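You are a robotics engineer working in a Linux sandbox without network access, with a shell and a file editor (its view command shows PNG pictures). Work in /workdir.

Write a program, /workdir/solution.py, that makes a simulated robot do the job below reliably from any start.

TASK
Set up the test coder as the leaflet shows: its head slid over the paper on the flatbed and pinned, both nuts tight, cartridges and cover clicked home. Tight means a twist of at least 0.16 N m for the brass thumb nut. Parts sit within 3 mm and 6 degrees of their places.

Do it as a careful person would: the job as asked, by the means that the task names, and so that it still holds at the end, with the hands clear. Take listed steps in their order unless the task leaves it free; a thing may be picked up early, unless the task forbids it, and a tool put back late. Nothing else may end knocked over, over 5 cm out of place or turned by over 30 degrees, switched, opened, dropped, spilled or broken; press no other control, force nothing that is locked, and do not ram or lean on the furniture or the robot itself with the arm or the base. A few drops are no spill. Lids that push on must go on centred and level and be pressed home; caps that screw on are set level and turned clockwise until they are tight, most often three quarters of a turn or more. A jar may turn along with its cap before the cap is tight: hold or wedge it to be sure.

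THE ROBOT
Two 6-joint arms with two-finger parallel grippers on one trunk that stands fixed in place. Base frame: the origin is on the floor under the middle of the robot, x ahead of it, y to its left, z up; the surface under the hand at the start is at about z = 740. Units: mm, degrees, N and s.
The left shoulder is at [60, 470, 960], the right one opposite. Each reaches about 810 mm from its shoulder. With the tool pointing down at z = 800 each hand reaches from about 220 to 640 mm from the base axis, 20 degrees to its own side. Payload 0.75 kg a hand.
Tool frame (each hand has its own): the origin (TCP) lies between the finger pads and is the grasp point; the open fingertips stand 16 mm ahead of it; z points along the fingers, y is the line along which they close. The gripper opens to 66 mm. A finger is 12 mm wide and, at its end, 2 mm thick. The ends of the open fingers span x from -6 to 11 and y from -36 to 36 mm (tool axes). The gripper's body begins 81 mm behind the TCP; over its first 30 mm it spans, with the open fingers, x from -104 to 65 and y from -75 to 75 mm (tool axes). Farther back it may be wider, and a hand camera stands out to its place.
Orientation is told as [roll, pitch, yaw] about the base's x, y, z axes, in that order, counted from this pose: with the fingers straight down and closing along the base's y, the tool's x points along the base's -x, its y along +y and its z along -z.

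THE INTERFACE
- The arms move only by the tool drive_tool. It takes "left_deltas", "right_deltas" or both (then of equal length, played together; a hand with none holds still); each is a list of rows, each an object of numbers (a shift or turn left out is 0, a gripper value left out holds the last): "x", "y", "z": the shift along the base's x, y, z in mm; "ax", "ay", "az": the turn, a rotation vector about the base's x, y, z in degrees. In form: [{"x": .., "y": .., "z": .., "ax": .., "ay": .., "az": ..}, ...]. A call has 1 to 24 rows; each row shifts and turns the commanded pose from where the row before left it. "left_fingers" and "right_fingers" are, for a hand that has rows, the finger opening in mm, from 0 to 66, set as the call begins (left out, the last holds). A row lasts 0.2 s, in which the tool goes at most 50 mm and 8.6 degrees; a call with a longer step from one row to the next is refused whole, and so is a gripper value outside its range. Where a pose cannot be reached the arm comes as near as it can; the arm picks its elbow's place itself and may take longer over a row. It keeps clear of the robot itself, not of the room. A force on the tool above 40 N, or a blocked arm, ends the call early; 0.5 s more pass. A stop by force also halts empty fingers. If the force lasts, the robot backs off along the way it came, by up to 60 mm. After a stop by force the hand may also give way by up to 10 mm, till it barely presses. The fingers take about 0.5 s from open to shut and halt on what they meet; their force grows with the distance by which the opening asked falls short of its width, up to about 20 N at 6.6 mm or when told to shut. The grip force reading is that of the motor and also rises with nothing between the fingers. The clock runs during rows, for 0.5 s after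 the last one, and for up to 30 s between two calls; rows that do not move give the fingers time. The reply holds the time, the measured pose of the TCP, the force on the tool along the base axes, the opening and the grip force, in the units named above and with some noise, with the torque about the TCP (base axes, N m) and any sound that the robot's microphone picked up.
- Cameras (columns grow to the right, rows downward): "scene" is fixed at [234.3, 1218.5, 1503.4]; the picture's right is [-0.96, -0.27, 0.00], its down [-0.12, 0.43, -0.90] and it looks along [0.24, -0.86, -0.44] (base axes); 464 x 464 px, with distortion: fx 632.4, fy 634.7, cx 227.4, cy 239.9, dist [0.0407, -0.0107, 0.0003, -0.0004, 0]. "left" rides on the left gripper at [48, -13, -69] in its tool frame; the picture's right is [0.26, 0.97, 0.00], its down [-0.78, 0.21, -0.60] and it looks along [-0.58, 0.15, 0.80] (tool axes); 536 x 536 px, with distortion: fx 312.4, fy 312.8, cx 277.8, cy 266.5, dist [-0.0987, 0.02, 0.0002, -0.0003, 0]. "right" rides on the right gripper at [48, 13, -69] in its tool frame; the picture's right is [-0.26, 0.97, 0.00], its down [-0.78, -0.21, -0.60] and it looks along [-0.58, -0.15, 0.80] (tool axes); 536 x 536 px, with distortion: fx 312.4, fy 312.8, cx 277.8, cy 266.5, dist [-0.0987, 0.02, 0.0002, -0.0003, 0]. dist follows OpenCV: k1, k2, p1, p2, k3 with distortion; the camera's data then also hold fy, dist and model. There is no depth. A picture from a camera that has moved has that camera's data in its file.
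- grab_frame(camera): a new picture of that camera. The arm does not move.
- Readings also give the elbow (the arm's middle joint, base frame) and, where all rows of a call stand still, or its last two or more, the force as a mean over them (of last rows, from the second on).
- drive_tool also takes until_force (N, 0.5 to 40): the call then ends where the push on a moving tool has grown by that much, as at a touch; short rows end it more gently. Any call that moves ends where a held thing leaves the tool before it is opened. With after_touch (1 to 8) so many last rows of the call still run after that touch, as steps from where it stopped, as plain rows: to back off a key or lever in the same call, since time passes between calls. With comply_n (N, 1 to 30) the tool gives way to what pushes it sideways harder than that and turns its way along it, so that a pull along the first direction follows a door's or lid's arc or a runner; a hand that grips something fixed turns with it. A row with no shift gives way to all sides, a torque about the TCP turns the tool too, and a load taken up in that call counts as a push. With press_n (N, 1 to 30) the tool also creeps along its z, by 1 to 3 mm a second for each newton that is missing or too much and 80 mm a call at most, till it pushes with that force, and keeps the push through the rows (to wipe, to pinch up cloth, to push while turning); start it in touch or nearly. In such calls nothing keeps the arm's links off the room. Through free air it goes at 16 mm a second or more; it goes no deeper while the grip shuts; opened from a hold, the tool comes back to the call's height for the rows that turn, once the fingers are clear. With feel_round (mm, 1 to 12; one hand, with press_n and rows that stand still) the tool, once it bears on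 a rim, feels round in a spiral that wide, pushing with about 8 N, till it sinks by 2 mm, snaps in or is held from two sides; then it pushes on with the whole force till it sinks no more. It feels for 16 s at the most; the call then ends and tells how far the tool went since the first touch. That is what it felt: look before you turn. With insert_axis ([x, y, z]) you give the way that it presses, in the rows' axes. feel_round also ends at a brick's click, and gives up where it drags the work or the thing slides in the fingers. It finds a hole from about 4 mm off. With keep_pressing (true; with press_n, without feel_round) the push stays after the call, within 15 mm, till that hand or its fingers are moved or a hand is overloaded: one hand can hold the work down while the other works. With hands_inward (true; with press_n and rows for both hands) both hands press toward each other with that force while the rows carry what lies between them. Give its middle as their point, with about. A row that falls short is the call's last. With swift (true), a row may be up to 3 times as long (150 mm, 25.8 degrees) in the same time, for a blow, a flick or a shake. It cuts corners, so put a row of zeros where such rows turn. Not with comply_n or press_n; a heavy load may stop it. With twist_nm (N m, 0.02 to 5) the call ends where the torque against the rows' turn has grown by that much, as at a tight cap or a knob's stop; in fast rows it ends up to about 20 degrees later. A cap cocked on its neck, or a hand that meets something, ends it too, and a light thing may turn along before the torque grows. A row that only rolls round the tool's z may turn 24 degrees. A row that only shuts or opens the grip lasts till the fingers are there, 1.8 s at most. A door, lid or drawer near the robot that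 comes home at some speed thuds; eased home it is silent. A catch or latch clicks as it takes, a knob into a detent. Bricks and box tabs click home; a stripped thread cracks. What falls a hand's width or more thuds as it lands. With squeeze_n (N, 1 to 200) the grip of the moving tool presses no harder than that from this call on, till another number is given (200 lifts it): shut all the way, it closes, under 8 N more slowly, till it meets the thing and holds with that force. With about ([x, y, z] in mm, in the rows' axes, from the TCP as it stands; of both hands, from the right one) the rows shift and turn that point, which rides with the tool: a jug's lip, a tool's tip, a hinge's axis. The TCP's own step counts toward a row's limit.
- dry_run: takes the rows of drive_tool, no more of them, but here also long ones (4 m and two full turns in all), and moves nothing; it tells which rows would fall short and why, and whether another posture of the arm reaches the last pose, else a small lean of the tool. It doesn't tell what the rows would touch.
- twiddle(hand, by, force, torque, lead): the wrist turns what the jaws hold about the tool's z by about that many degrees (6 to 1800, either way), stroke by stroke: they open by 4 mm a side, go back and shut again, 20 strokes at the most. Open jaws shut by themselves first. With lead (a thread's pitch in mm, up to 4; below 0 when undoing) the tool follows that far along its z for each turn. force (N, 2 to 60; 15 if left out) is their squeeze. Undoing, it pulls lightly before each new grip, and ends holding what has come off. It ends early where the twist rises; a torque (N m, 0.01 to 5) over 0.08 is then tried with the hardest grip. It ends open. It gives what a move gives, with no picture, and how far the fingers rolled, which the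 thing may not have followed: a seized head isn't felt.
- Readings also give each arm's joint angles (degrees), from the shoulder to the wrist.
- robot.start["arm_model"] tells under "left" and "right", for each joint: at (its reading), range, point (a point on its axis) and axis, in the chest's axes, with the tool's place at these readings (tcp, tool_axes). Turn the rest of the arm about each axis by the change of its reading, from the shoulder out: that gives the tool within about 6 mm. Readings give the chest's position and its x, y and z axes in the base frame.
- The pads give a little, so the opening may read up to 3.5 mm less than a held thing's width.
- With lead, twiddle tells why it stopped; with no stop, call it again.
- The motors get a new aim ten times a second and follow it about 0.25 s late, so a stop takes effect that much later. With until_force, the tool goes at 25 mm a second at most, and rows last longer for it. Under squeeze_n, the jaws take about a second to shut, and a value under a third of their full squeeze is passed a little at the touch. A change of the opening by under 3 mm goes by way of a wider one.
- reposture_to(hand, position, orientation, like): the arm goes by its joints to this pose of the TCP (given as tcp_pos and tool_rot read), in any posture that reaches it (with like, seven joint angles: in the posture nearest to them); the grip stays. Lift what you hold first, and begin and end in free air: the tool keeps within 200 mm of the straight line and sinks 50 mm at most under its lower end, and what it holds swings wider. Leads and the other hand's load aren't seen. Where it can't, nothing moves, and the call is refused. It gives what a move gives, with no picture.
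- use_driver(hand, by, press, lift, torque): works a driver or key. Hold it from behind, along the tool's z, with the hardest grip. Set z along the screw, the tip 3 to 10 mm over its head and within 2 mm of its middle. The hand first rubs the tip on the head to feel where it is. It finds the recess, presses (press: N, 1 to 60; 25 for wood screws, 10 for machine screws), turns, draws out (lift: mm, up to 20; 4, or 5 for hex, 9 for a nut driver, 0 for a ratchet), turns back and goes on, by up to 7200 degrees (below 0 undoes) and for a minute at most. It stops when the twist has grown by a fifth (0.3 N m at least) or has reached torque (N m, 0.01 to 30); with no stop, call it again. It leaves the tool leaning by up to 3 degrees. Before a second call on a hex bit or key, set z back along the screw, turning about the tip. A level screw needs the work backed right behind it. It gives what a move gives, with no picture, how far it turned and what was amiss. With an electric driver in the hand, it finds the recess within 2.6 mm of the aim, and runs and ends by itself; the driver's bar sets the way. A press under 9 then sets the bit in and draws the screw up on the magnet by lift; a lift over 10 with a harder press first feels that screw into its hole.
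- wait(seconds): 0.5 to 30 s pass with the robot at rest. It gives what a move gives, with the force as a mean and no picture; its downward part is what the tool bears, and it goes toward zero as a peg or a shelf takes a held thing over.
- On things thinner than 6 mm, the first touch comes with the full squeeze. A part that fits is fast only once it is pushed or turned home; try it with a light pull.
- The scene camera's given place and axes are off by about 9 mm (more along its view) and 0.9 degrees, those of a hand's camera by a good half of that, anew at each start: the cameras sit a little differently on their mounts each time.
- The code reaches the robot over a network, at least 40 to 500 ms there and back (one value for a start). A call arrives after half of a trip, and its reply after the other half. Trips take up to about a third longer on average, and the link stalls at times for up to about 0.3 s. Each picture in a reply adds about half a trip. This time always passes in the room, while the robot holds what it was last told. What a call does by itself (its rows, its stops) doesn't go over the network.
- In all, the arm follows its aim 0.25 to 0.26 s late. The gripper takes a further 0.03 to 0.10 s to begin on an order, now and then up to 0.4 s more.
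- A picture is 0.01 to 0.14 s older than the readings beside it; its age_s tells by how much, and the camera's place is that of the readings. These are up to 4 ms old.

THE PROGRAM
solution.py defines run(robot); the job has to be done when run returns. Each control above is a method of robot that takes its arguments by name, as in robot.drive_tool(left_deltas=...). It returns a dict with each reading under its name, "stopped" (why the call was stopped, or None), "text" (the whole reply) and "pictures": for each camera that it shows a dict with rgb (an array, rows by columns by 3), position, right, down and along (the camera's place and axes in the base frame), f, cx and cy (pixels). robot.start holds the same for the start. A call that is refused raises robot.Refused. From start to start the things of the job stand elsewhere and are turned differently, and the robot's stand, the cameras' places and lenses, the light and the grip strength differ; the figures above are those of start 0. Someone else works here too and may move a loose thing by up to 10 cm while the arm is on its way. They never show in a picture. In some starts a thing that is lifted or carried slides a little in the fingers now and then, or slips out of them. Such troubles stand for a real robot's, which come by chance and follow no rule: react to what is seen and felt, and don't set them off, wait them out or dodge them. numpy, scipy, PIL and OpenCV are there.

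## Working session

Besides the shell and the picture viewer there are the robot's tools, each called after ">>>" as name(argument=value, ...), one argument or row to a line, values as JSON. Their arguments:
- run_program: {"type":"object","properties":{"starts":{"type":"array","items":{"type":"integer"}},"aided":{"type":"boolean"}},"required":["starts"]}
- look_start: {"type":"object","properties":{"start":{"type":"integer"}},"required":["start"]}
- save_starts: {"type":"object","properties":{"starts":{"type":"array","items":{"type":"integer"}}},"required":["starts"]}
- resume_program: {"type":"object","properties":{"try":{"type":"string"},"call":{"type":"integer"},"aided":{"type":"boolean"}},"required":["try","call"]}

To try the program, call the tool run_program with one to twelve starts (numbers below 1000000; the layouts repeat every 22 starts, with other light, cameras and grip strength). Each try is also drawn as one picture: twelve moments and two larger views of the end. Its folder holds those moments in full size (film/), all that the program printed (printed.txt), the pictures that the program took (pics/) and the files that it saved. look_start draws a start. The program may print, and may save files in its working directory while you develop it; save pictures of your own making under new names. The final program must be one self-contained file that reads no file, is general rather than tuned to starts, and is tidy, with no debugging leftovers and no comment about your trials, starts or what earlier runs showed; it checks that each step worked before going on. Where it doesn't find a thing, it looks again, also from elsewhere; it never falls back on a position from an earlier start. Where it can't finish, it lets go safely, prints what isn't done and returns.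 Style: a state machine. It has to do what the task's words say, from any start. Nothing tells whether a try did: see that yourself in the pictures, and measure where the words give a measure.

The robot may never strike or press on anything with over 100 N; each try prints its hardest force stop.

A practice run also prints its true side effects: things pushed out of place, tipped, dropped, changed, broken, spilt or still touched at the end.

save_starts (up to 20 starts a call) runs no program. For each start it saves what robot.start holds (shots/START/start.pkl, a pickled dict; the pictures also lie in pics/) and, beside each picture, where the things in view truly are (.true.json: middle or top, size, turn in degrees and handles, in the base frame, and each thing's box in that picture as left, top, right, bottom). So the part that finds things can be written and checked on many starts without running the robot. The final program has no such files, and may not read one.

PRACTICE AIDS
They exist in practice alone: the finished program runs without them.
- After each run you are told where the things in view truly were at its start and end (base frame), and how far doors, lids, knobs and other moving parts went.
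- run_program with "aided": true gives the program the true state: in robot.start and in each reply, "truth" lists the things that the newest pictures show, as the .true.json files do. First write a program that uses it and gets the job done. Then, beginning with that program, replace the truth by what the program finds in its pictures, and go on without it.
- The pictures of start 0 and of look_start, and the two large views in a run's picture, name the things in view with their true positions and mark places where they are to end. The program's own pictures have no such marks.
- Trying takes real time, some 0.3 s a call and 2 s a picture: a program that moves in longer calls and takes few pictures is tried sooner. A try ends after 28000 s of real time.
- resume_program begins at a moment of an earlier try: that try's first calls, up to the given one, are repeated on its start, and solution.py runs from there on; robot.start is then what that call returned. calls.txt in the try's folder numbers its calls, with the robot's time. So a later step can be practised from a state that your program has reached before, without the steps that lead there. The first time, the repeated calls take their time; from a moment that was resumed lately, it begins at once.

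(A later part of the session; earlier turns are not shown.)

```bash
cd /workdir; cat src/p11_handling.py
```

```text
from p10_hand import *  # local
# ---------------------------------------------------------------------------------------------
# Taking, setting down and fitting parts.
# ---------------------------------------------------------------------------------------------


SLANT, SLANT_REACH = 4.5, 2.3
STROKE, SEATING_TWIST, HELD_PULL = 300.0, 0.1, 8.0
NUT_TWISTS = (0.27, 0.25, 0.23, 0.21)  # readings to reach, try by try; the wrist's friction adds 0.05 to the twist
DIAGONALS = unit([(0.8, 1, 0), (-0.8, -1, 0), (-0.8, 1, 0), (0.8, -1, 0)])
SPIRAL = np.array([turn(52 * k * EZ)[:, 0] * (0.6 + 0.16 * k) * (k < 17) for k in range(1, 18)])


class Missing(Trouble):
    """A part is not where it was thought to be."""

    def __init__(self, part, place, complaint="is not where it was"):
        super().__init__("the " + part.kind.name + " " + complaint)
        self.part, self.place = part, place


class Handler(Hand):
    def __init__(self, robot, name, scene):
        super().__init__(robot, name, scene)
        self.width = 0.0

    def grasp(self):
        return Grasp(inverse(self.part.pose), self.width, is_rough=self.grip.is_rough)

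    def send(self, *rows, **options):
        """Plays the rows, and then makes sure that a held part is still between the fingers."""
        is_played = super().send(*rows, **options)
        if self.part is not None and self.opening < max(self.width - 7, self.width / 3):
            part, self.part = self.part, None
            raise Missing(part, apply(self.tool, part.middle))
        return is_played

    def room_at(self, tool, opening, part):
        q = self.joints(tool)
        return self.scene.obstacles(part).room(self, q[None], opening)[0] if np.isfinite(q).all() else -np.inf

    def line_up(self, part, move):
        """Goes over a part and looks at it. Gives the corrected grasp pose, or None if the move no longer fits."""
        before = part.pose
        self.travel(self.joints(shifted(move.tool, move.way)), move.opening)
        if not self.sees(self.look(), part):
            raise Missing(part, part.middle)
        goal = part.pose @ inverse(before) @ move.tool
        needed = min(0.5, self.room_at(move.tool, move.opening, part) - 0.7)
        is_near = np.linalg.norm(apply(goal, PINCH) - apply(move.tool, PINCH)) < 7 and angle_between(goal[:3, 1], move.tool[:3, 1]) < 12
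        return goal if is_near and self.room_at(goal, move.opening, part) > needed else None

    def pick(self, part, move, goal):
        """Comes down round a part, shuts the fingers on it and lifts it."""
        is_tight = min(self.room_at(goal, move.opening, part), (move.opening - move.grasp.width) / 4) < 2.6
        self.glide(shifted(goal, 0.3 * move.way))
        self.glide(shifted(goal, (0.17 if is_tight else 0.1) * move.way), 5.0)
        if is_tight:
            self.glide(shifted(goal, 0.07 * move.way), 2.0)
        self.glide(goal, 3.0, free=False)
        say('  pick miss3', self.miss(goal), 'tight' * bool(is_tight), self.force)  # dev
        if self.miss(goal)[2] > 1.0:
            self.glide(goal, 2.0, free=False)
            say('  pick miss4', self.miss(goal), self.force)  # dev
        off = (inverse(goal) @ self.tool @ np.r_[PINCH, 1])[:3] - PINCH
        self.set_fingers(0)
        width = move.grasp.width
        say('  shut', round(self.opening, 1), 'of', width)  # dev
        if not width - 6 < self.opening < width + (12 if move.grasp.is_rough else 4):
            self.set_fingers(move.opening)
            self.leave(move.way)
            raise Trouble("the " + part.kind.name + " did not come between the fingers")
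        self.part, self.grip, self.width, self.held_share, part.holder = part, move.grasp, width, 0.0, self
        part.pose = shifted(inverse(move.grasp.pose), -off * (1, 0, 1))
        if not move.grasp.is_rough:
            self.fit_held(self.snap())
        if move.grasp.is_rough or part.is_lodged:
            self.leave(HOVER * EZ if part.is_lodged else move.way)
        else:
            self.withdraw()
        part.is_lodged = False
        self.look()

    def over(self, place, height):
        """The tool pose that holds the part this far above a place."""
        return raised(place, height) @ inverse(self.part.pose)

    def offset(self, place):
        """Where the held part's foot is, from a place."""
        return (self.tool @ self.part.pose)[:3, 3] - place[:3, 3]

    def let_go(self, T):
        part, self.part = self.part, None
        part.pose, part.holder = T, None
        self.set_fingers(max(self.opening, self.width) + LET_GO)

    def set_down(self, move):
        self.travel(self.joints(self.over(move.place, 30)))
        self.look()
        self.glide(self.over(move.place, 6))
        self.glide(self.over(move.place, -1), 2.5, free=False)
        say('  set down', self.offset(move.place))  # dev
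        spot = (self.tool @ self.part.pose @ np.r_[self.part.kind.middle, 1])[:3]
        rest = self.part.kind.resting(move.place[:3, :3])
        self.let_go(shifted(rest, (*spot[:2], ground(apply(move.place, self.part.kind.middle)))))
        self.withdraw()

    def height(self, place):
        return self.offset(place)[2]

    def bear_down(self, depth, force, sideways=np.zeros((1, 3))):
        """Lowers the held part, then keeps that force on it while it goes along the sideways shifts."""
        down = np.outer((0.4, 0.8, 1, 1), depth * -EZ if np.isscalar(depth) else depth)
        forces = force * np.r_[0, 0, 0.5, np.ones(1 + len(sideways))]
        self.rub(self.part.pose[:3, 3], np.vstack([down, down[-1] + sideways]), forces)

    def come_down(self, place, lead):
        """Brings the held part to just above where it would touch, with a last look on the way."""
        self.glide(self.over(place, lead + 10), 5.0)
        self.look()
        self.glide(self.over(place, lead + 5.5), 4.0)
        self.glide(self.over(place, lead + 3), 3.0)

    def enter(self, place, lead, way=None):
        """Feels for the opening with the held part and tells whether its foot went in.

        It goes round in a spiral, or it leans one way and slides that way until its lower edge catches.
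        """
        start = place if way is None else displaced(place, np.r_[-SLANT_REACH * way, SLANT * np.cross(EZ, way)])
        self.come_down(start, lead)
        miss = self.offset(start) - lead * EZ  # dev
        self.bear_down((lead - 0.7) * EZ - self.offset(start), 3.0,
                       SPIRAL if way is None else np.outer(np.linspace(0.8, 2 * SLANT_REACH + 1.5, 7), way))
        say('  TRY', self.part.kind.name, way, 'miss', miss, 'slid', self.offset(place) - lead * EZ, self.force[2])  # dev
        for _ in range(3):
            if self.is_blocked or self.height(place) < lead - 4.5:
                break
            self.bear_down(self.offset(place) * (-0.5, -0.5, 0) - 2.5 * EZ, 2.5)
            say('    pushed', self.offset(place) - lead * EZ, self.force[2])  # dev
        return self.height(place) < lead - (4.5 if self.is_blocked else 3.0)

    def lift_off(self, place, height):
        self.glide(raised(self.tool, height - self.height(place)), 5.0, free=False)

    def press_home(self, place, clicks):
        """Presses the entered part down to its place and tells whether it got there."""
        if self.height(place) > 7:
            self.glide(self.over(place, 3), 3.0, free=False)
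        for attempt, force in enumerate((6, 10, 14, 18, 22) if clicks else (4, 5, 7, 9, 12)):
            is_high = self.height(place) > (5 if clicks or attempt == 0 else 0)
            self.bear_down(np.clip(self.height(place) + 0.5, 0, 4), force, SPIRAL if is_high else np.zeros((1, 3)))
            say('  PRESS', force, self.offset(place), self.force[2], self.has_clicked)  # dev
            if self.has_clicked if clicks else self.height(place) < 1.2 and self.is_blocked:
                return True
        return False

    def fit(self, seat, place):
        """Puts the held part into its seat and lets go of it; a nut is only started on its thread."""
        self.travel(self.joints(self.over(place, seat.lead + 15)))
        self.look()
        self.has_clicked = False
        for way in (None, *DIAGONALS[:2], None, *DIAGONALS[2:], None):
            if (self.start_thread(place, seat.lead) if seat.kind is NUT
                    else self.enter(place, seat.lead, way) and self.press_home(place, seat.clicks)):
                self.part.seat = seat
                self.ease()
                self.let_go(place)
                return
            self.lift_off(place, seat.lead + 15)
        raise Trouble("the " + seat.name + " does not go in")

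    def unwind(self):
        """Rolls the wrist back to where a stroke begins."""
        self.roll(-STROKE / 2 - self.side * self.q[5])

    def start_thread(self, place, lead):
        """Sets the nut on its stud, turns it and tells whether the thread holds against a light pull."""
        self.unwind()
        place = place @ spin(turn_of(inverse(place) @ self.tool @ self.part.pose)[2])
        self.come_down(place, lead)
        self.bear_down((lead - 0.7) * EZ - self.offset(place), 3.0, 0.7 * SPIRAL)
        for _ in range(4):
            if self.is_blocked or self.height(place) < 0:
                break
            self.bear_down(1.2, 3.0)
        say('  NUT on', self.offset(place), self.force)  # dev
        if self.height(place) > lead + 4:
            return False
        self.roll(STROKE)
        height = self.height(place)
        say('  NUT turned', self.offset(place), self.force)  # dev
        self.glide(raised(self.tool, 6), 2.0, free=False)
        say('  NUT pulled', self.offset(place), self.force)  # dev
        return self.height(place) < height + 2 or self.force[2] < -HELD_PULL

    def come_round(self, place, height):
        """Brings the open fingers round a nut with the wrist rolled back, their tips this high over its foot."""
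        def goal(above):
            upright = turn_onto(self.tool[:3, 2], -EZ) @ self.tool[:3, :3]
            return pose(place[:3, 3] + (TIP[2] + height + above) * EZ, upright)

        self.set_fingers(self.width + 16)
        self.glide(goal(12), 5.0, rest=0)
        self.unwind()
        self.look()
        self.glide(goal(4), 4.0)
        self.glide(goal(0), 3.0)
        say('  regrip', self.miss(goal(0), PINCH * EZ), self.force)  # dev
        if not self.settle(goal(0), 1.3, PINCH * EZ):
            raise Trouble("the hand does not come round the nut")

    def nip_up(self):
        """Turns a seated nut on in small steps. Gives the twist that was reached twice."""
        start, twists = apply(self.tool, TIP), [0.0]
        for _ in range(12):
            self.roll(3)
            twists = sorted(twists + [self.twist])
            if twists[-2] > NUT_TWISTS[0] or np.linalg.norm(apply(self.tool, TIP) - start) > 4:
                break
        say('  NIP', np.round(100 * np.array(twists)), apply(self.tool, TIP) - start)  # dev
        return twists[-2]

    def tighten(self, nut):
        """Turns a started nut stroke by stroke until it is seated, and then until it withstands the twist."""
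        turned, tries = STROKE, 0
        for _ in range(16):
            self.come_round(nut.pose, max(7.5, 12 - turned / 360))
            self.set_fingers(0)
            if abs(self.opening - self.width) > 6:
                raise Missing(nut, nut.middle, "is not between the fingers")
            before = self.q[5]
            is_free = self.roll(STROKE, ROW_ROLL if turned < 1700 else 12.0, twist_nm=SEATING_TWIST)
            turned += abs(self.q[5] - before)
            say('  STROKE', round(turned), apply(self.tool, TIP[2] * EZ) - nut.pose[:3, 3], 'twist %.2f' % self.twist, round(self.opening, 1), str(self.reply['stopped'])[:60])  # dev
            is_seated = not is_free and self.opening > self.width - 6
            if is_seated and self.nip_up() > NUT_TWISTS[min(tries, len(NUT_TWISTS) - 1)]:
                self.set_fingers(self.width + 16)
                self.withdraw()
                return
            tries += is_seated
        raise Trouble("the nut does not come tight")

    def check_seated(self, part):
        """Looks whether a part that was let go lies home; if it is stuck higher, it counts as loose again."""
        seat, views = part.seat, []
        for _ in range(2):
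            self.withdraw()
            views.append(self.look())
            fit, excess = fit_seated(views, seat, part.pose, self.scene.coder().solids + self.screens(part))
            say('  SEATED %.2f %.0f excess %.1f' % (fit.share, fit.expected, excess))  # dev
            if fit.share > 0.55 and excess < 2.3:
                return
        if fit.share < 0.35 and fit.expected > 40:
            raise Missing(part, part.middle)
        if excess > 2.3:
            part.pose, part.seat, part.is_lodged = fit.pose, None, True
            raise Trouble("the " + seat.name + " is not home")

    def measure_head(self, view):
        """Finds how far along its rail the head stands."""
        scene = self.scene
        fit = fit_shape([view], scene.head, pose((0, scene.head_y, 0)), (0.3, 10, 0.3, 0.1, 0.1, 0.1), (16, 10, 6, 4, 3, 2),
                        pose((HOLDER_X, scene.head_y, HOLDER_TOP)), scene.frame.solids + self.screens())
        say('   head %.2f %.0f' % (fit.share, fit.expected), to_vector(fit.pose))  # dev
        if fit.share > 0.5 and fit.expected > 30:
            scene.head_y = fit.pose[1, 3]
        return fit.share > 0.5 and fit.expected > 30

    def slide_head(self, move, target):
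        """Grips the head and slides it along its rail."""
        scene, start = self.scene, self.scene.head_y
        self.travel(self.joints(shifted(move.tool, move.way)), move.opening)
        self.measure_head(self.look())
        goal = shifted(move.tool, (scene.head_y - start) * EY)
        self.glide(shifted(goal, 0.2 * move.way))
        self.glide(goal, 4.0, free=False)
        self.set_fingers(0)
        say('  shut', round(self.opening, 1), 'of', move.grasp.width, self.miss(goal))  # dev
        gripped_at, lead = self.tool[1, 3] - scene.head_y, 0.0
        for _ in range(6):
            way = target - scene.head_y
            if abs(way) < 0.5:
                break
            self.glide(shifted(goal, (target - start + lead * np.sign(way)) * EY), 8.0 if abs(way) > 8 else 1.0, free=False)
            scene.head_y = self.tool[1, 3] - gripped_at
            lead += (target - scene.head_y) * np.sign(way)
            say('  slid', round(scene.head_y, 2), 'lead', round(lead, 1), self.force, self.reply.get('sound'), self.reply['stopped'])  # dev
        self.set_fingers(move.opening)
        self.withdraw()
        self.measure_head(self.look(with_head=False))
```

>>> run_program(
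  starts=[51,60,66,67,68,69,71,72,73,74,75,76],
  aided=true,
)

```text
start 51: the program ran to its end; ended at 1079 s after 485 calls; force stops 0; side effects: none; picture: runs/026_start51/film.png
truly, at the start (base frame, mm): paper guide middle [351.0, -349.0, 748.0], turned -162.0 degrees; paper guide middle [626.0, -230.0, 748.0], turned -37.0 degrees; hold-down roller middle [462.0, -300.0, 760.0], turned -90.0 degrees; lock pin middle [598.0, 33.0, 750.0], turned -124.0 degrees; photo eye middle [331.0, -447.0, 764.0], turned 20.0 degrees; brass thumb nut middle [359.0, -226.0, 748.0], turned -127.0 degrees; brass thumb nut middle [309.0, -258.0, 748.0], turned -177.0 degrees; print cartridge middle [504.0, 229.0, 770.0], turned 174.0 degrees; print cartridge middle [437.0, 243.0, 770.0], turned 76.0 degrees; print cartridge middle [385.0, 346.0, 770.0], turned -110.0 degrees; head cover middle [539.0, 311.0, 765.0], turned 1.0 degrees; coder head middle [474.0, 97.0, 807.0], slid to 0.0 (shut 0.0, open 215.0)
truly, at the end (base frame, mm): paper guide middle [361.0, 11.0, 770.0], turned -90.0 degrees; paper guide middle [361.0, -111.0, 770.0], turned -91.0 degrees; hold-down roller middle [304.0, -49.0, 773.0], turned 90.0 degrees; photo eye middle [434.0, 7.0, 806.0], turned 7.0 degrees; brass thumb nut middle [345.0, -111.0, 786.0], turned 78.0 degrees; brass thumb nut middle [345.0, 11.0, 786.0], turned -29.0 degrees; head cover middle [434.0, -50.0, 833.0], turned 90.0 degrees
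truly, parts that move: coder head slides from 0 (shut) to 215 (open) mm: 0 at the start, 0 to 146.5 on the way, 145.1 at the end
The coder is set up.
calls 486 pics 104 real 1715 cpu 199

start 60: the program ran to its end; ended at 1034 s after 501 calls; force stops 0; side effects: none; picture: runs/026_start60/film.png
truly, at the start (base frame, mm): paper guide middle [248.0, 212.0, 748.0], turned -2.0 degrees; paper guide middle [648.0, 80.0, 748.0], turned 24.0 degrees; hold-down roller middle [462.0, -50.0, 760.0], turned -90.0 degrees; lock pin middle [372.0, -144.0, 750.0], turned 133.0 degrees; photo eye middle [288.0, -92.0, 764.0], turned 80.0 degrees; brass thumb nut middle [350.0, -54.0, 748.0], turned 154.0 degrees; brass thumb nut middle [536.0, -215.0, 748.0], turned 109.0 degrees; print cartridge middle [437.0, 643.0, 770.0], turned -12.0 degrees; print cartridge middle [281.0, 442.0, 770.0], turned 130.0 degrees; print cartridge middle [373.0, 561.0, 770.0], turned -60.0 degrees; head cover middle [654.0, 223.0, 765.0], turned -95.0 degrees; coder head middle [474.0, 347.0, 807.0], slid to 0.0 (shut 0.0, open 215.0)
truly, at the end (base frame, mm): paper guide middle [360.0, 261.0, 770.0], turned 90.0 degrees; paper guide middle [361.0, 139.0, 770.0], turned 90.0 degrees; hold-down roller middle [304.0, 199.0, 773.0], turned 90.0 degrees; lock pin middle [514.0, 200.0, 858.0], turned -1.0 degrees; photo eye middle [435.0, 257.0, 806.0], turned 20.0 degrees; brass thumb nut middle [345.0, 261.0, 786.0], turned 146.0 degrees; brass thumb nut middle [345.0, 139.0, 786.0], turned -123.0 degrees; head cover middle [434.0, 200.0, 833.0], turned 90.0 degrees; coder head middle [474.0, 202.0, 807.0], slid to 145.0 (shut 0.0, open 215.0)
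truly, parts that move: coder head slides from 0 (shut) to 215 (open) mm: 0 at the start, 0 to 145.2 on the way, 145 at the end
The coder is set up.
calls 502 pics 105 real 1711 cpu 167

start 66: the program ran to its end; ended at 1345 s after 562 calls; force stops 1, the hardest at 40 N; side effects: none; picture: runs/026_start66/film.png
truly, at the start (base frame, mm): paper guide middle [455.0, -339.0, 748.0], turned -179.0 degrees; paper guide middle [368.0, -336.0, 748.0], turned -68.0 degrees; hold-down roller middle [512.0, -400.0, 760.0], turned -90.0 degrees; lock pin middle [513.0, -550.0, 750.0], turned 41.0 degrees; photo eye middle [323.0, -495.0, 764.0], turned 35.0 degrees; brass thumb nut middle [702.0, -384.0, 748.0], turned 137.0 degrees; brass thumb nut middle [665.0, -308.0, 748.0], turned -40.0 degrees; print cartridge middle [548.0, 191.0, 770.0], turned -59.0 degrees; print cartridge middle [330.0, 117.0, 770.0], turned 127.0 degrees; print cartridge middle [640.0, 74.0, 770.0], turned -120.0 degrees; head cover middle [376.0, 285.0, 765.0], turned 101.0 degrees; coder head middle [524.0, -3.0, 807.0], slid to 0.0 (shut 0.0, open 215.0)
truly, at the end (base frame, mm): paper guide middle [411.0, -211.0, 770.0], turned -90.0 degrees; paper guide middle [411.0, -89.0, 770.0], turned -90.0 degrees; hold-down roller middle [354.0, -150.0, 773.0], turned 90.0 degrees; photo eye middle [484.0, -92.0, 806.0], turned 125.0 degrees; brass thumb nut middle [395.0, -211.0, 786.0], turned 93.0 degrees; brass thumb nut middle [395.0, -89.0, 786.0], turned -72.0 degrees; print cartridge middle [484.0, -126.0, 804.0], turned -90.0 degrees; print cartridge middle [484.0, -150.0, 804.0], turned 90.0 degrees; print cartridge middle [484.0, -174.0, 804.0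], turned 90.0 degrees; head cover middle [484.0, -150.0, 833.0], turned 90.0 degrees
truly, parts that move: coder head slides from 0 (shut) to 215 (open) mm: 0 at the start, 0 to 145.5 on the way, 144.9 at the end
The coder is set up.
calls 563 pics 118 real 2046 cpu 180

start 67: the program ran to its end; ended at 1226 s after 513 calls; force stops 0; side effects: none; picture: runs/026_start67/film.png
truly, at the start (base frame, mm): paper guide middle [333.0, -373.0, 748.0], turned 64.0 degrees; paper guide middle [378.0, -305.0, 748.0], turned 75.0 degrees; hold-down roller middle [512.0, -300.0, 760.0], turned -90.0 degrees; lock pin middle [644.0, -318.0, 750.0], turned -8.0 degrees; photo eye middle [369.0, -254.0, 764.0], turned 136.0 degrees; brass thumb nut middle [721.0, -194.0, 748.0], turned 35.0 degrees; brass thumb nut middle [490.0, -427.0, 748.0], turned -162.0 degrees; print cartridge middle [509.0, 315.0, 770.0], turned 129.0 degrees; print cartridge middle [397.0, 329.0, 770.0], turned 41.0 degrees; print cartridge middle [498.0, 235.0, 770.0], turned -18.0 degrees; head cover middle [473.0, 468.0, 765.0], turned -32.0 degrees; coder head middle [524.0, 97.0, 807.0], slid to 0.0 (shut 0.0, open 215.0)
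truly, at the end (base frame, mm): paper guide middle [411.0, 11.0, 770.0], turned -90.0 degrees; paper guide middle [411.0, -111.0, 770.0], turned 91.0 degrees; hold-down roller middle [354.0, -49.0, 773.0], turned 90.0 degrees; lock pin middle [563.0, -50.0, 858.0], turned 75.0 degrees; photo eye middle [484.0, 7.0, 806.0], turned -61.0 degrees; brass thumb nut middle [395.0, -111.0, 786.0], turned 167.0 degrees; brass thumb nut middle [395.0, 11.0, 786.0], turned 129.0 degrees; head cover middle [484.0, -50.0, 833.0], turned 90.0 degrees
truly, parts that move: coder head slides from 0 (shut) to 215 (open) mm: 0 at the start, 0 to 145.7 on the way, 145.1 at the end
The coder is set up.
calls 514 pics 109 real 1820 cpu 141

start 68: the program ran to its end; ended at 1153 s after 506 calls; force stops 0; side effects: none; picture: runs/026_start68/film.png
truly, at the start (base frame, mm): paper guide middle [663.0, -130.0, 748.0], turned -7.0 degrees; paper guide middle [328.0, -293.0, 748.0], turned -160.0 degrees; hold-down roller middle [462.0, -250.0, 760.0], turned -90.0 degrees; lock pin middle [386.0, -333.0, 750.0], turned -156.0 degrees; photo eye middle [685.0, -287.0, 764.0], turned 55.0 degrees; brass thumb nut middle [339.0, -416.0, 748.0], turned 151.0 degrees; brass thumb nut middle [374.0, -223.0, 748.0], turned -162.0 degrees; print cartridge middle [289.0, 411.0, 770.0], turned -166.0 degrees; print cartridge middle [295.0, 352.0, 770.0], turned -61.0 degrees; print cartridge middle [621.0, -31.0, 770.0], turned 38.0 degrees; head cover middle [471.0, 315.0, 765.0], turned -141.0 degrees; coder head middle [474.0, 147.0, 807.0], slid to 0.0 (shut 0.0, open 215.0)
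truly, at the end (base frame, mm): paper guide middle [362.0, -60.0, 770.0], turned -90.0 degrees; paper guide middle [361.0, 61.0, 770.0], turned -91.0 degrees; hold-down roller middle [304.0, 0.0, 773.0], turned 90.0 degrees; lock pin middle [514.0, 0.0, 858.0], turned 165.0 degrees; photo eye middle [434.0, 56.0, 806.0], turned -82.0 degrees; brass thumb nut middle [345.0, 61.0, 786.0], turned 8.0 degrees; brass thumb nut middle [345.0, -61.0, 786.0], turned -170.0 degrees; head cover middle [434.0, 0.0, 833.0], turned 90.0 degrees
truly, parts that move: coder head slides from 0 (shut) to 215 (open) mm: 0 at the start, 0 to 146 on the way, 145.1 at the end
The coder is set up.
calls 507 pics 110 real 1911 cpu 204

start 69: the program ran to its end; ended at 1355 s after 541 calls; force stops 0; side effects: none; picture: runs/026_start69/film.png
truly, at the start (base frame, mm): paper guide middle [602.0, -327.0, 748.0], turned 93.0 degrees; paper guide middle [392.0, -374.0, 748.0], turned 104.0 degrees; hold-down roller middle [462.0, -450.0, 760.0], turned -90.0 degrees; photo eye middle [333.0, -417.0, 764.0], turned -99.0 degrees; brass thumb nut middle [396.0, -518.0, 748.0], turned -112.0 degrees; brass thumb nut middle [679.0, -498.0, 748.0], turned -164.0 degrees; print cartridge middle [550.0, 103.0, 770.0], turned 32.0 degrees; print cartridge middle [348.0, 102.0, 770.0], turned -26.0 degrees; print cartridge middle [672.0, -112.0, 770.0], turned 87.0 degrees; head cover middle [432.0, 259.0, 765.0], turned -137.0 degrees; coder head middle [474.0, -53.0, 807.0], slid to 0.0 (shut 0.0, open 215.0)
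truly, at the end (base frame, mm): paper guide middle [361.0, -260.0, 770.0], turned -90.0 degrees; paper guide middle [361.0, -139.0, 770.0], turned 90.0 degrees; hold-down roller middle [303.0, -200.0, 773.0], turned 90.0 degrees; lock pin middle [515.0, -200.0, 858.0], turned 167.0 degrees; brass thumb nut middle [345.0, -261.0, 786.0], turned 56.0 degrees; head cover middle [434.0, -200.0, 833.0], turned 90.0 degrees; coder head middle [474.0, -198.0, 807.0], slid to 145.1 (shut 0.0, open 215.0)
truly, parts that move: coder head slides from 0 (shut) to 215 (open) mm: 0 at the start, 0 to 145.5 on the way, 145.1 at the end
The coder is set up.
calls 542 pics 118 real 2088 cpu 203

start 71: the program ran to its end; ended at 1033 s after 484 calls; force stops 0; side effects: none; picture: runs/026_start71/film.png
truly, at the start (base frame, mm): paper guide middle [721.0, -245.0, 748.0], turned 19.0 degrees; paper guide middle [346.0, -416.0, 748.0], turned 130.0 degrees; hold-down roller middle [462.0, -250.0, 760.0], turned -90.0 degrees; lock pin middle [383.0, -177.0, 750.0], turned -89.0 degrees; photo eye middle [597.0, -219.0, 764.0], turned 118.0 degrees; brass thumb nut middle [398.0, -313.0, 748.0], turned -138.0 degrees; brass thumb nut middle [379.0, -197.0, 748.0], turned 107.0 degrees; print cartridge middle [447.0, 284.0, 770.0], turned -19.0 degrees; print cartridge middle [325.0, 504.0, 770.0], turned -36.0 degrees; print cartridge middle [383.0, 441.0, 770.0], turned 109.0 degrees; head cover middle [328.0, 312.0, 765.0], turned 134.0 degrees; coder head middle [474.0, 147.0, 807.0], slid to 0.0 (shut 0.0, open 215.0)
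truly, at the end (base frame, mm): paper guide middle [362.0, -60.0, 770.0], turned 90.0 degrees; paper guide middle [361.0, 61.0, 770.0], turned -90.0 degrees; hold-down roller middle [303.0, 0.0, 773.0], turned -90.0 degrees; photo eye middle [434.0, 57.0, 806.0], turned -61.0 degrees; brass thumb nut middle [345.0, -61.0, 786.0], turned -63.0 degrees; brass thumb nut middle [345.0, 61.0, 786.0], turned 91.0 degrees; head cover middle [434.0, 0.0, 833.0], turned 90.0 degrees
truly, parts that move: coder head slides from 0 (shut) to 215 (open) mm: 0 at the start, 0 to 145.6 on the way, 145.2 at the end
The coder is set up.
calls 485 pics 107 real 1653 cpu 144

start 72: the program ran to its end; ended at 1107 s after 542 calls; force stops 0; side effects: none; picture: runs/026_start72/film.png
truly, at the start (base frame, mm): paper guide middle [395.0, -314.0, 748.0], turned 157.0 degrees; paper guide middle [637.0, -191.0, 748.0], turned 45.0 degrees; hold-down roller middle [462.0, -350.0, 760.0], turned -90.0 degrees; lock pin middle [461.0, -505.0, 750.0], turned -26.0 degrees; photo eye middle [268.0, -222.0, 764.0], turned -47.0 degrees; brass thumb nut middle [377.0, -539.0, 748.0], turned -158.0 degrees; brass thumb nut middle [311.0, -326.0, 748.0], turned 60.0 degrees; print cartridge middle [342.0, 245.0, 770.0], turned 126.0 degrees; print cartridge middle [366.0, 176.0, 770.0], turned 50.0 degrees; print cartridge middle [630.0, 25.0, 770.0], turned 36.0 degrees; head cover middle [508.0, 232.0, 765.0], turned 119.0 degrees; coder head middle [474.0, 47.0, 807.0], slid to 0.0 (shut 0.0, open 215.0)
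truly, at the end (base frame, mm): paper guide middle [360.0, -39.0, 770.0], turned -90.0 degrees; paper guide middle [360.0, -162.0, 770.0], turned 90.0 degrees; hold-down roller middle [304.0, -100.0, 773.0], turned 90.0 degrees; photo eye middle [434.0, -42.0, 806.0], turned 26.0 degrees; brass thumb nut middle [345.0, -39.0, 786.0], turned -128.0 degrees; head cover middle [434.0, -100.0, 833.0], turned 90.0 degrees
truly, parts that move: coder head slides from 0 (shut) to 215 (open) mm: 0 at the start, 0 to 146.5 on the way, 145 at the end
The coder is set up.
calls 543 pics 109 real 1740 cpu 155

start 73: the program ran to its end; ended at 1029 s after 497 calls; force stops 0; side effects: none; picture: runs/026_start73/film.png
truly, at the start (base frame, mm): paper guide middle [351.0, -349.0, 748.0], turned -162.0 degrees; paper guide middle [626.0, -230.0, 748.0], turned -37.0 degrees; hold-down roller middle [462.0, -300.0, 760.0], turned -90.0 degrees; lock pin middle [598.0, 33.0, 750.0], turned -124.0 degrees; photo eye middle [331.0, -447.0, 764.0], turned 20.0 degrees; brass thumb nut middle [359.0, -226.0, 748.0], turned -127.0 degrees; brass thumb nut middle [309.0, -258.0, 748.0], turned -177.0 degrees; print cartridge middle [504.0, 229.0, 770.0], turned 174.0 degrees; print cartridge middle [437.0, 243.0, 770.0], turned 76.0 degrees; print cartridge middle [385.0, 346.0, 770.0], turned -110.0 degrees; head cover middle [539.0, 311.0, 765.0], turned 1.0 degrees; coder head middle [474.0, 97.0, 807.0], slid to 0.0 (shut 0.0, open 215.0)
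truly, at the end (base frame, mm): paper guide middle [362.0, 11.0, 770.0], turned -91.0 degrees; paper guide middle [361.0, -111.0, 770.0], turned -90.0 degrees; hold-down roller middle [303.0, -50.0, 773.0], turned -90.0 degrees; lock pin middle [513.0, -50.0, 858.0], turned 15.0 degrees; photo eye middle [434.0, 7.0, 806.0], turned 113.0 degrees; brass thumb nut middle [345.0, 11.0, 786.0], turned -28.0 degrees; brass thumb nut middle [345.0, -111.0, 786.0], turned -39.0 degrees; head cover middle [434.0, -50.0, 833.0], turned 90.0 degrees
truly, parts that move: coder head slides from 0 (shut) to 215 (open) mm: 0 at the start, 0 to 146.5 on the way, 145.1 at the end
The coder is set up.
calls 498 pics 108 real 1652 cpu 178

start 74: the program ran to its end; ended at 1206 s after 592 calls; force stops 0; side effects: none; picture: runs/026_start74/film.png
truly, at the start (base frame, mm): paper guide middle [609.0, -273.0, 748.0], turned 163.0 degrees; paper guide middle [366.0, -184.0, 748.0], turned -73.0 degrees; hold-down roller middle [462.0, -250.0, 760.0], turned -90.0 degrees; lock pin middle [283.0, -170.0, 750.0], turned 99.0 degrees; brass thumb nut middle [374.0, -351.0, 748.0], turned 168.0 degrees; brass thumb nut middle [668.0, -217.0, 748.0], turned -154.0 degrees; print cartridge middle [414.0, 286.0, 770.0], turned -71.0 degrees; print cartridge middle [487.0, 323.0, 770.0], turned 26.0 degrees; print cartridge middle [317.0, 456.0, 770.0], turned 86.0 degrees; head cover middle [431.0, 479.0, 765.0], turned 91.0 degrees; coder head middle [474.0, 147.0, 807.0], slid to 0.0 (shut 0.0, open 215.0)
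truly, at the end (base frame, mm): paper guide middle [362.0, 61.0, 770.0], turned 90.0 degrees; paper guide middle [362.0, -60.0, 770.0], turned 90.0 degrees; hold-down roller middle [303.0, 0.0, 773.0], turned -90.0 degrees; photo eye middle [434.0, 57.0, 806.0], turned -32.0 degrees; brass thumb nut middle [345.0, 61.0, 786.0], turned 126.0 degrees; brass thumb nut middle [345.0, -61.0, 786.0], turned 141.0 degrees; head cover middle [434.0, 0.0, 833.0], turned 90.0 degrees
truly, parts that move: coder head slides from 0 (shut) to 215 (open) mm: 0 at the start, 0 to 145.5 on the way, 145.2 at the end
The coder is set up.
calls 593 pics 121 real 1971 cpu 165

start 75: the program ran to its end; ended at 1076 s after 502 calls; force stops 0; side effects: none; picture: runs/026_start75/film.png
truly, at the start (base frame, mm): paper guide middle [284.0, -84.0, 748.0], turned 117.0 degrees; paper guide middle [322.0, -210.0, 748.0], turned 93.0 degrees; hold-down roller middle [462.0, -150.0, 760.0], turned -90.0 degrees; lock pin middle [316.0, -303.0, 750.0], turned -124.0 degrees; photo eye middle [568.0, -223.0, 764.0], turned -94.0 degrees; brass thumb nut middle [394.0, -68.0, 748.0], turned 96.0 degrees; brass thumb nut middle [321.0, -164.0, 748.0], turned 76.0 degrees; print cartridge middle [339.0, 384.0, 770.0], turned 150.0 degrees; print cartridge middle [597.0, 297.0, 770.0], turned 96.0 degrees; print cartridge middle [314.0, 609.0, 770.0], turned -37.0 degrees; head cover middle [563.0, 396.0, 765.0], turned 87.0 degrees; coder head middle [474.0, 247.0, 807.0], slid to 0.0 (shut 0.0, open 215.0)
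truly, at the end (base frame, mm): paper guide middle [361.0, 160.0, 770.0], turned 91.0 degrees; paper guide middle [361.0, 39.0, 770.0], turned -90.0 degrees; hold-down roller middle [303.0, 99.0, 773.0], turned 90.0 degrees; lock pin middle [514.0, 100.0, 858.0], turned 121.0 degrees; photo eye middle [434.0, 157.0, 806.0], turned 102.0 degrees; brass thumb nut middle [345.0, 39.0, 786.0], turned -13.0 degrees; brass thumb nut middle [345.0, 161.0, 786.0], turned -55.0 degrees; head cover middle [434.0, 100.0, 833.0], turned 90.0 degrees
truly, parts that move: coder head slides from 0 (shut) to 215 (open) mm: 0 at the start, 0 to 145.5 on the way, 144.9 at the end
The coder is set up.
calls 503 pics 111 real 1711 cpu 154

start 76: the program ran to its end; ended at 1032 s after 515 calls; force stops 1, the hardest at 40 N; side effects: none; picture: runs/026_start76/film.png
truly, at the start (base frame, mm): paper guide middle [395.0, -260.0, 748.0], turned 88.0 degrees; paper guide middle [427.0, -345.0, 748.0], turned 14.0 degrees; hold-down roller middle [512.0, -300.0, 760.0], turned -90.0 degrees; lock pin middle [389.0, -205.0, 750.0], turned 31.0 degrees; photo eye middle [321.0, -180.0, 764.0], turned -103.0 degrees; brass thumb nut middle [678.0, -201.0, 748.0], turned -180.0 degrees; brass thumb nut middle [307.0, -228.0, 748.0], turned 142.0 degrees; print cartridge middle [692.0, 175.0, 770.0], turned 150.0 degrees; print cartridge middle [299.0, 97.0, 770.0], turned 4.0 degrees; print cartridge middle [437.0, 243.0, 770.0], turned -3.0 degrees; head cover middle [617.0, 364.0, 765.0], turned 32.0 degrees; coder head middle [524.0, 97.0, 807.0], slid to 0.0 (shut 0.0, open 215.0)
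truly, at the end (base frame, mm): paper guide middle [412.0, -110.0, 770.0], turned 90.0 degrees; paper guide middle [411.0, 12.0, 770.0], turned 90.0 degrees; hold-down roller middle [354.0, -49.0, 773.0], turned 90.0 degrees; photo eye middle [484.0, 7.0, 806.0], turned -104.0 degrees; brass thumb nut middle [395.0, -111.0, 786.0], turned -119.0 degrees; brass thumb nut middle [395.0, 11.0, 786.0], turned 49.0 degrees; head cover middle [484.0, -50.0, 833.0], turned 90.0 degrees
truly, parts that move: coder head slides from 0 (shut) to 215 (open) mm: 0 at the start, 0 to 145.5 on the way, 145 at the end
The coder is set up.
calls 516 pics 109 real 1661 cpu 149
```

```bash
cd /workdir; grep -E "TROUBLE|limit at|left the tool|CRASH" runs/026_*/say.txt | cut -c1-260 | head -40; echo; grep -E "REPLY" runs/026_start66/say.txt runs/026_start76/say.txt | grep -iE "force|overload" | cut -c1-400 | head
```

```text
runs/026_start51/say.txt:[302] TROUBLE the lock pin did not come between the fingers
runs/026_start66/say.txt:[223]     REPLY ['stopped in row 7 (right hand): the force on the tool passed its limit at 40 N (the readings are from after the stop); the commanded pose is now the measured one']
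runs/026_start73/say.txt:[406] TROUBLE the cover is not where it was
runs/026_start74/say.txt:[98] TROUBLE the left paper guide does not go in
runs/026_start76/say.txt:[57] TROUBLE the paper guide is not where it was
runs/026_start76/say.txt:[105]     REPLY ['stopped in row 19 (right hand): the force on the tool passed its limit at 40 N (the readings are from after the stop); the commanded pose is now the measured one']

runs/026_start66/say.txt:[223]     REPLY ['stopped in row 7 (right hand): the force on the tool passed its limit at 40 N (the readings are from after the stop); the commanded pose is now the measured one']
runs/026_start76/say.txt:[105]     REPLY ['stopped in row 19 (right hand): the force on the tool passed its limit at 40 N (the readings are from after the stop); the commanded pose is now the measured one']
```

```bash
cd /workdir; show(){ awk -v a=$2 -v b=$3 '{n=$1; gsub(/[^0-9]/,"",n); if(n+0>=a && n+0<=b) print}' runs/$1/say.txt | cut -c1-230; }; echo 66; show 026_start66 205 232; echo; echo 76; show 026_start76 92 112; echo; echo 76b; show 026_start76 48 66
```

```text
66
[206]    orient 0.87 273 [ 0.   0.1 -0.1  0.   0.   0. ]
[206]    sees thumb nut 0.77 0.79 108 [0.5 0.8 0.  0.  0.  1.4]
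[209]   pick miss3 [1.2 0.8 1.3]  [1.  2.7 2.8]
[210]   pick miss4 [0.2 0.9 0.4] [ 5.7  5.8 -1.3]
[211]   shut 24.5 of 26
[212]    held  0.56 76 [-0.3  0.1  0.5 -0.  -0.  -0. ] foot [0.1 0.1 0.1]
[214]    orient 0.85 253 [ 0.  -0.2  0.  -0.   0.   0. ]
[214] STATE carry cpu 112
[214] STATE fit cpu 112
[214] FIT thumb nut cost 0.3 lean 0 q [ 37.5  28.6 101.6  -0.   49.8  21.2]
[217]    orient 0.96 410 [ 0.  -0.   0.1  0.   0.  -0. ]
[220]    orient 0.93 288 [ 0.1 -0.1 -0.1 -0.  -0.   0. ]
[223]     REPLY ['stopped in row 7 (right hand): the force on the tool passed its limit at 40 N (the readings are from after the stop); the commanded pose is now the measured one']
[224]   NUT on [ 0.8 -0.4  6.1] [-4.8 -4.9 11.1]
[225]   NUT turned [0.4 0.3 5.1] [-1.9 -1.6  9.7]
[226]   NUT pulled [0.1 0.5 5.3] [  5.2   4.5 -18.2]
[228] STATE choose cpu 113
[228] STATE tighten cpu 113
[232]    orient 0.92 321 [-0.1  0.1  0.2  0.   0.  -0. ]

76
[92]   shut 24.6 of 26
[93]    held  0.76 77 [-1.  -0.1  0.6 -0.  -0.   0. ] foot [-0.4 -0.1 -0.1]
[95]    orient failed 0.99 3
[95] STATE carry cpu 90
[95] STATE fit cpu 90
[95] FIT thumb nut cost 3.0 lean 0 q [  55.5   61.4   38.1   -1.2   81.4 -154.6]
[99]    orient 0.91 135 [ 0.  -0.  -0.2 -0.  -0.  -0. ]
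[102]    orient 0.93 142 [-0.1  0.1 -0.   0.   0.   0. ]
[105]     REPLY ['stopped in row 19 (right hand): the force on the tool passed its limit at 40 N (the readings are from after the stop); the commanded pose is now the measured one']
[106]   NUT on [-1.7  0.1  4.7] [6.4 8.8 9.7]
[107]   NUT turned [-0.7 -0.7  4. ] [-6.3 -9.8  4.3]
[108]   NUT pulled [-0.9 -0.9  4.1] [  2.5   3.4 -13.8]
[110] STATE choose cpu 91
[110] STATE tighten cpu 91

76b
[48]   TRY paper guide None miss [-0.4 -0.8  1.1] slid [-1.5 -0.8 -7.9] 0.1
[50]   PRESS 4 [-0.9  0.2 -0.6] 4.6 False
[54]    orient 0.91 306 [-0.1  0.  -0.   0.  -0.   0. ]
[54]   SEATED 0.86 126 excess -0.5
[54] STATE choose cpu 77
[54] STATE fetch cpu 77
[54] FETCH paper guide right cost 2.6 1.9 direct width 22 lean 0 [ -54.4 -209.9    8.1] 
[57]    orient 0.94 158 [-0.1  0.1 -0.2  0.  -0.   0. ]
[57]    sees paper guide 0.00 0.00 142 [0. 0. 0. 0. 0. 0.]
[57] TROUBLE the paper guide is not where it was
[57] STATE recover cpu 78
[59] STATE choose cpu 78
[59] STATE search cpu 78
[61]    orient 0.94 726 [-0.3  0.1  0.2 -0.  -0.   0. ]
[63]    orient 0.85 332 [ 0.4  0.1  0.   0.  -0.  -0.1]
[63] found [('paper guide', array([-103.4, -280.1,    8.2]), np.float64(0.9999997337736578))]
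[63] STATE choose cpu 80
[63] STATE fetch cpu 80
[63] FETCH paper guide right cost 1.6 0.9 direct width 22 lean 0 [-103.4 -280.1    8.2] 
[65]    orient 0.94 139 [-0.1 -0.1  0.  -0.  -0.  -0. ]
[65]    sees paper guide 0.86 0.88 142 [ 0.3  1.   0.   0.   0.  -0.2]
```

```bash
cd /workdir; show(){ awk -v a=$2 -v b=$3 '{n=$1; gsub(/[^0-9]/,"",n); if(n+0>=a && n+0<=b) print}' runs/$1/say.txt | cut -c1-230; }; echo 51; show 026_start51 290 310; echo; echo 73; show 026_start73 398 416; echo; echo 74; show 026_start74 22 112 | grep -vE "^\[[0-9]+\] +(look|held|sees)" | head -70
```

```text
51
[292]    orient 0.94 304 [-0.  -0.  -0.3  0.1 -0.  -0. ]
[292]    head 0.72 211 [ 0.2  0.2  0.  -0.  -0.   0. ]
[292] STATE choose cpu 134
[292] STATE fetch cpu 134
[292] FETCH lock pin left cost 22.8 12.8 rough width 8.0 lean 38 [198.9  84.7   9.9] [  0.4 -20.6 -32.4  -0.1   2.2   7.6   0.6   0.9]
[294]    orient failed 0.00 0
[294]    sees lock pin 0.67 0.76 100 [-0.7 -2.6 -0.1  0.  -0.  -3.1]
[298]   pick miss3 [ 2.4 -0.8  7.9] tight [0.2 0.3 1.5]
[299]   pick miss4 [ 3.6 -1.5 11.5] [-6.2  3.5  1.3]
[300]   shut 0.0 of 8.0
[302] TROUBLE the lock pin did not come between the fingers
[302] STATE recover cpu 148
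[305]    orient failed 0.00 0
[305]    head 0.00 0 [0.  0.2 0.  0.  0.  0. ]
[305] STATE choose cpu 148
[305] STATE fetch cpu 148
[305] FETCH lock pin left cost 23.2 13.2 rough width 8.0 lean 35 [198.9  83.2   9.9] [  4.4 -15.4 -31.6   7.1   4.   21.9   0.6   1. ]
[307]    orient failed 0.00 0
[307]    sees lock pin 0.66 0.75 95 [-4.4 -1.6 -0.1 -0.  -0.  -2.2]
[307] FETCH lock pin left cost 23.7 13.7 rough width 8.0 lean 40 [195.   82.4   9.8] [  6.5 -21.7 -34.2  -0.1   3.1   7.6   0.7   0.7]
[309]    orient failed 0.00 0
[309]    sees lock pin 0.76 0.87 62 [-0.1  0.7 -0.  -0.  -0.   0.4]

73
[398]   TRY red cartridge None miss [-1.5  0.9  0.1] slid [-0.4  0.1 -5.6] 1.6
[400]   PRESS 6 [-0.4 -0.8  7.1] 5.9 False
[401]     REPLY ['heard: snap']
[401]   PRESS 10 [-0.3 -0.3  0.8] 7.7 True
[404] STATE choose cpu 156
[404] STATE fetch cpu 156
[404] FETCH cover left cost 2.1 1.2 direct width 49 lean 22 [139.7 361.2  25.1] 
[406]    orient failed 0.00 0
[406]    sees cover 0.01 0.04 155 [ -0.1  -3.4   0.   -0.1   0.1 177.6]
[406] TROUBLE the cover is not where it was
[406] STATE recover cpu 156
[408] STATE choose cpu 156
[408] STATE search cpu 156
[410]    orient failed 0.86 39
[412]    orient failed 0.86 35
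[412] found [('cover', array([166.7, 294.5,  25.1]), np.float64(0.999998294669007))]
[412] STATE choose cpu 158
[412] STATE fetch cpu 158
[412] FETCH cover left cost 4.1 0.2 staged width 49 lean 0 [166.7 294.5  25.1] 
[414]    orient failed 0.72 9
[414]    sees cover 0.85 0.86 165 [-0.2  0.2  0.2  0.1  0.1  0.1]

74
[23]    orient 0.81 705 [-0.6  0.5  0.3 -0.1 -0.1  0. ]
[25]    orient 0.88 942 [ 0.1 -0.5  0.3  0.1 -0.  -0. ]
[27]    orient 0.86 336 [-0.   0.  -0.  -0.1 -0.1  0. ]
[29]    orient 0.79 781 [ 0.1 -0.1  1.  -0.  -0.1 -0. ]
[31]    orient 0.81 685 [-0.1  0.   0.2 -0.  -0.  -0. ]
[31] table [-161.8  373.2 -548.7  646.3] leaflet [235.  291.    0.    0.    0.    7.5] [('roller', array([  61.5, -250.2,   20. ])), ('paper guide', array([ 210., -273.,    8.])), ('paper guide', array([ -33.5, -184.2,    8.2])), 
[31] STATE choose cpu 71
[31] STATE fetch cpu 71
[31] FETCH paper guide right cost 2.9 2.2 direct width 22 lean 15 [ 210. -273.    8.] 
[34]    orient 0.89 56 [-0.1 -1.6  0.3 -0.1 -0.  -0. ]
[37]   pick miss3 [-1.5 -0.4 -0.1]  [-8.1 -1.8  2.6]
[38]   shut 20.8 of 22
[41]    orient 0.86 48 [-0.  -0.  -0.1 -0.  -0.  -0. ]
[41] STATE carry cpu 73
[41] STATE fit cpu 73
[41] FIT paper guide cost 0.7 lean 15 q [  64.7   60.2   44.8  -11.6   67.3 -115.2]
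[45]    orient 0.91 179 [-1.1 -0.1  0.4  0.1  0.   0. ]
[47]    orient 0.88 190 [ 0.1  0.   0.2  0.  -0.   0. ]
[50]   TRY paper guide None miss [ 0.7 -1.8 -0.2] slid [ 2.4  1.8 -2.3] 7.1
[53]    orient 0.93 153 [-0.4 -0.5 -0.1 -0.   0.  -0. ]
[56]   TRY paper guide [0.6 0.8 0. ] miss [2.5 1.6 7.3] slid [ 2.3  2.  -0.1] 5.0
[59]    orient 0.89 197 [ 0.2  0.5  0.1  0.  -0.1  0. ]
[62]   TRY paper guide [-0.6 -0.8  0. ] miss [0.  0.4 4.3] slid [-2.9 -0.7 -0.2] 2.3
[63]     pushed [-1.8  0.8 -1.6] 2.6
[64]     pushed [-1.5  0.6 -5.2] 1.9
[66]   PRESS 4 [-2.4  0.6  3.3] 5.2 False
[67]   PRESS 5 [-2.1  1.   2.2] 8.7 False
[68]   PRESS 7 [-2.   1.1  2. ] 9.8 False
[69]   PRESS 9 [-2.  1.  2.] 11.2 False
[70]   PRESS 12 [-1.9  1.1  1.9] 15.4 False
[73]    orient 0.92 160 [-0.4 -0.1 -0.  -0.   0.  -0. ]
[76]   TRY paper guide None miss [0.1 1.4 3.2] slid [2.8 2.6 2. ] 5.3
[79]    orient 0.92 213 [ 0.1 -0.1  0.1 -0.  -0.  -0. ]
[82]   TRY paper guide [-0.6  0.8  0. ] miss [0.6 0.5 4.3] slid [2.3 0.8 2. ] 9.0
[85]    orient 0.90 152 [ 0.2  0.2  0.   0.  -0.   0. ]
[88]   TRY paper guide [ 0.6 -0.8  0. ] miss [-0.2  0.2  3.7] slid [ 1.2 -0.1  0.5] 2.6
[89]     pushed [2.1 1.5 0.9] 2.7
[90]     pushed [1.6 1.5 0.9] 2.7
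[91]     pushed [1.6 1.5 0.8] 3.6
[94]    orient 0.92 204 [ 0.1 -0.2  0.  -0.  -0.  -0. ]
[97]   TRY paper guide None miss [-0.3  0.6  4.6] slid [0.4 0.6 0.2] 9.4
[98] TROUBLE the left paper guide does not go in
[98] STATE recover cpu 76
[99] STATE carry cpu 76
[99] STATE rest cpu 76
[99] REST cost 2.0 [-79.8 105.3  22.9   0.    0.   40. ] lean 15
[101]    orient failed 0.75 47
[103]   set down [2.1 2.4 3.2]
[105] STATE choose cpu 79
[105] STATE fetch cpu 79
[105] FETCH paper guide left cost 1.4 0.7 direct width 22 lean 0 [-77.8 107.6  30.9] 
[109]    orient 0.94 383 [-0.  -0.2 -0.3 -0.  -0.  -0.1]
[112]   pick miss3 [ 1.2 -0.  -0.2]  [ 0.1 -0.7  2.1]
```

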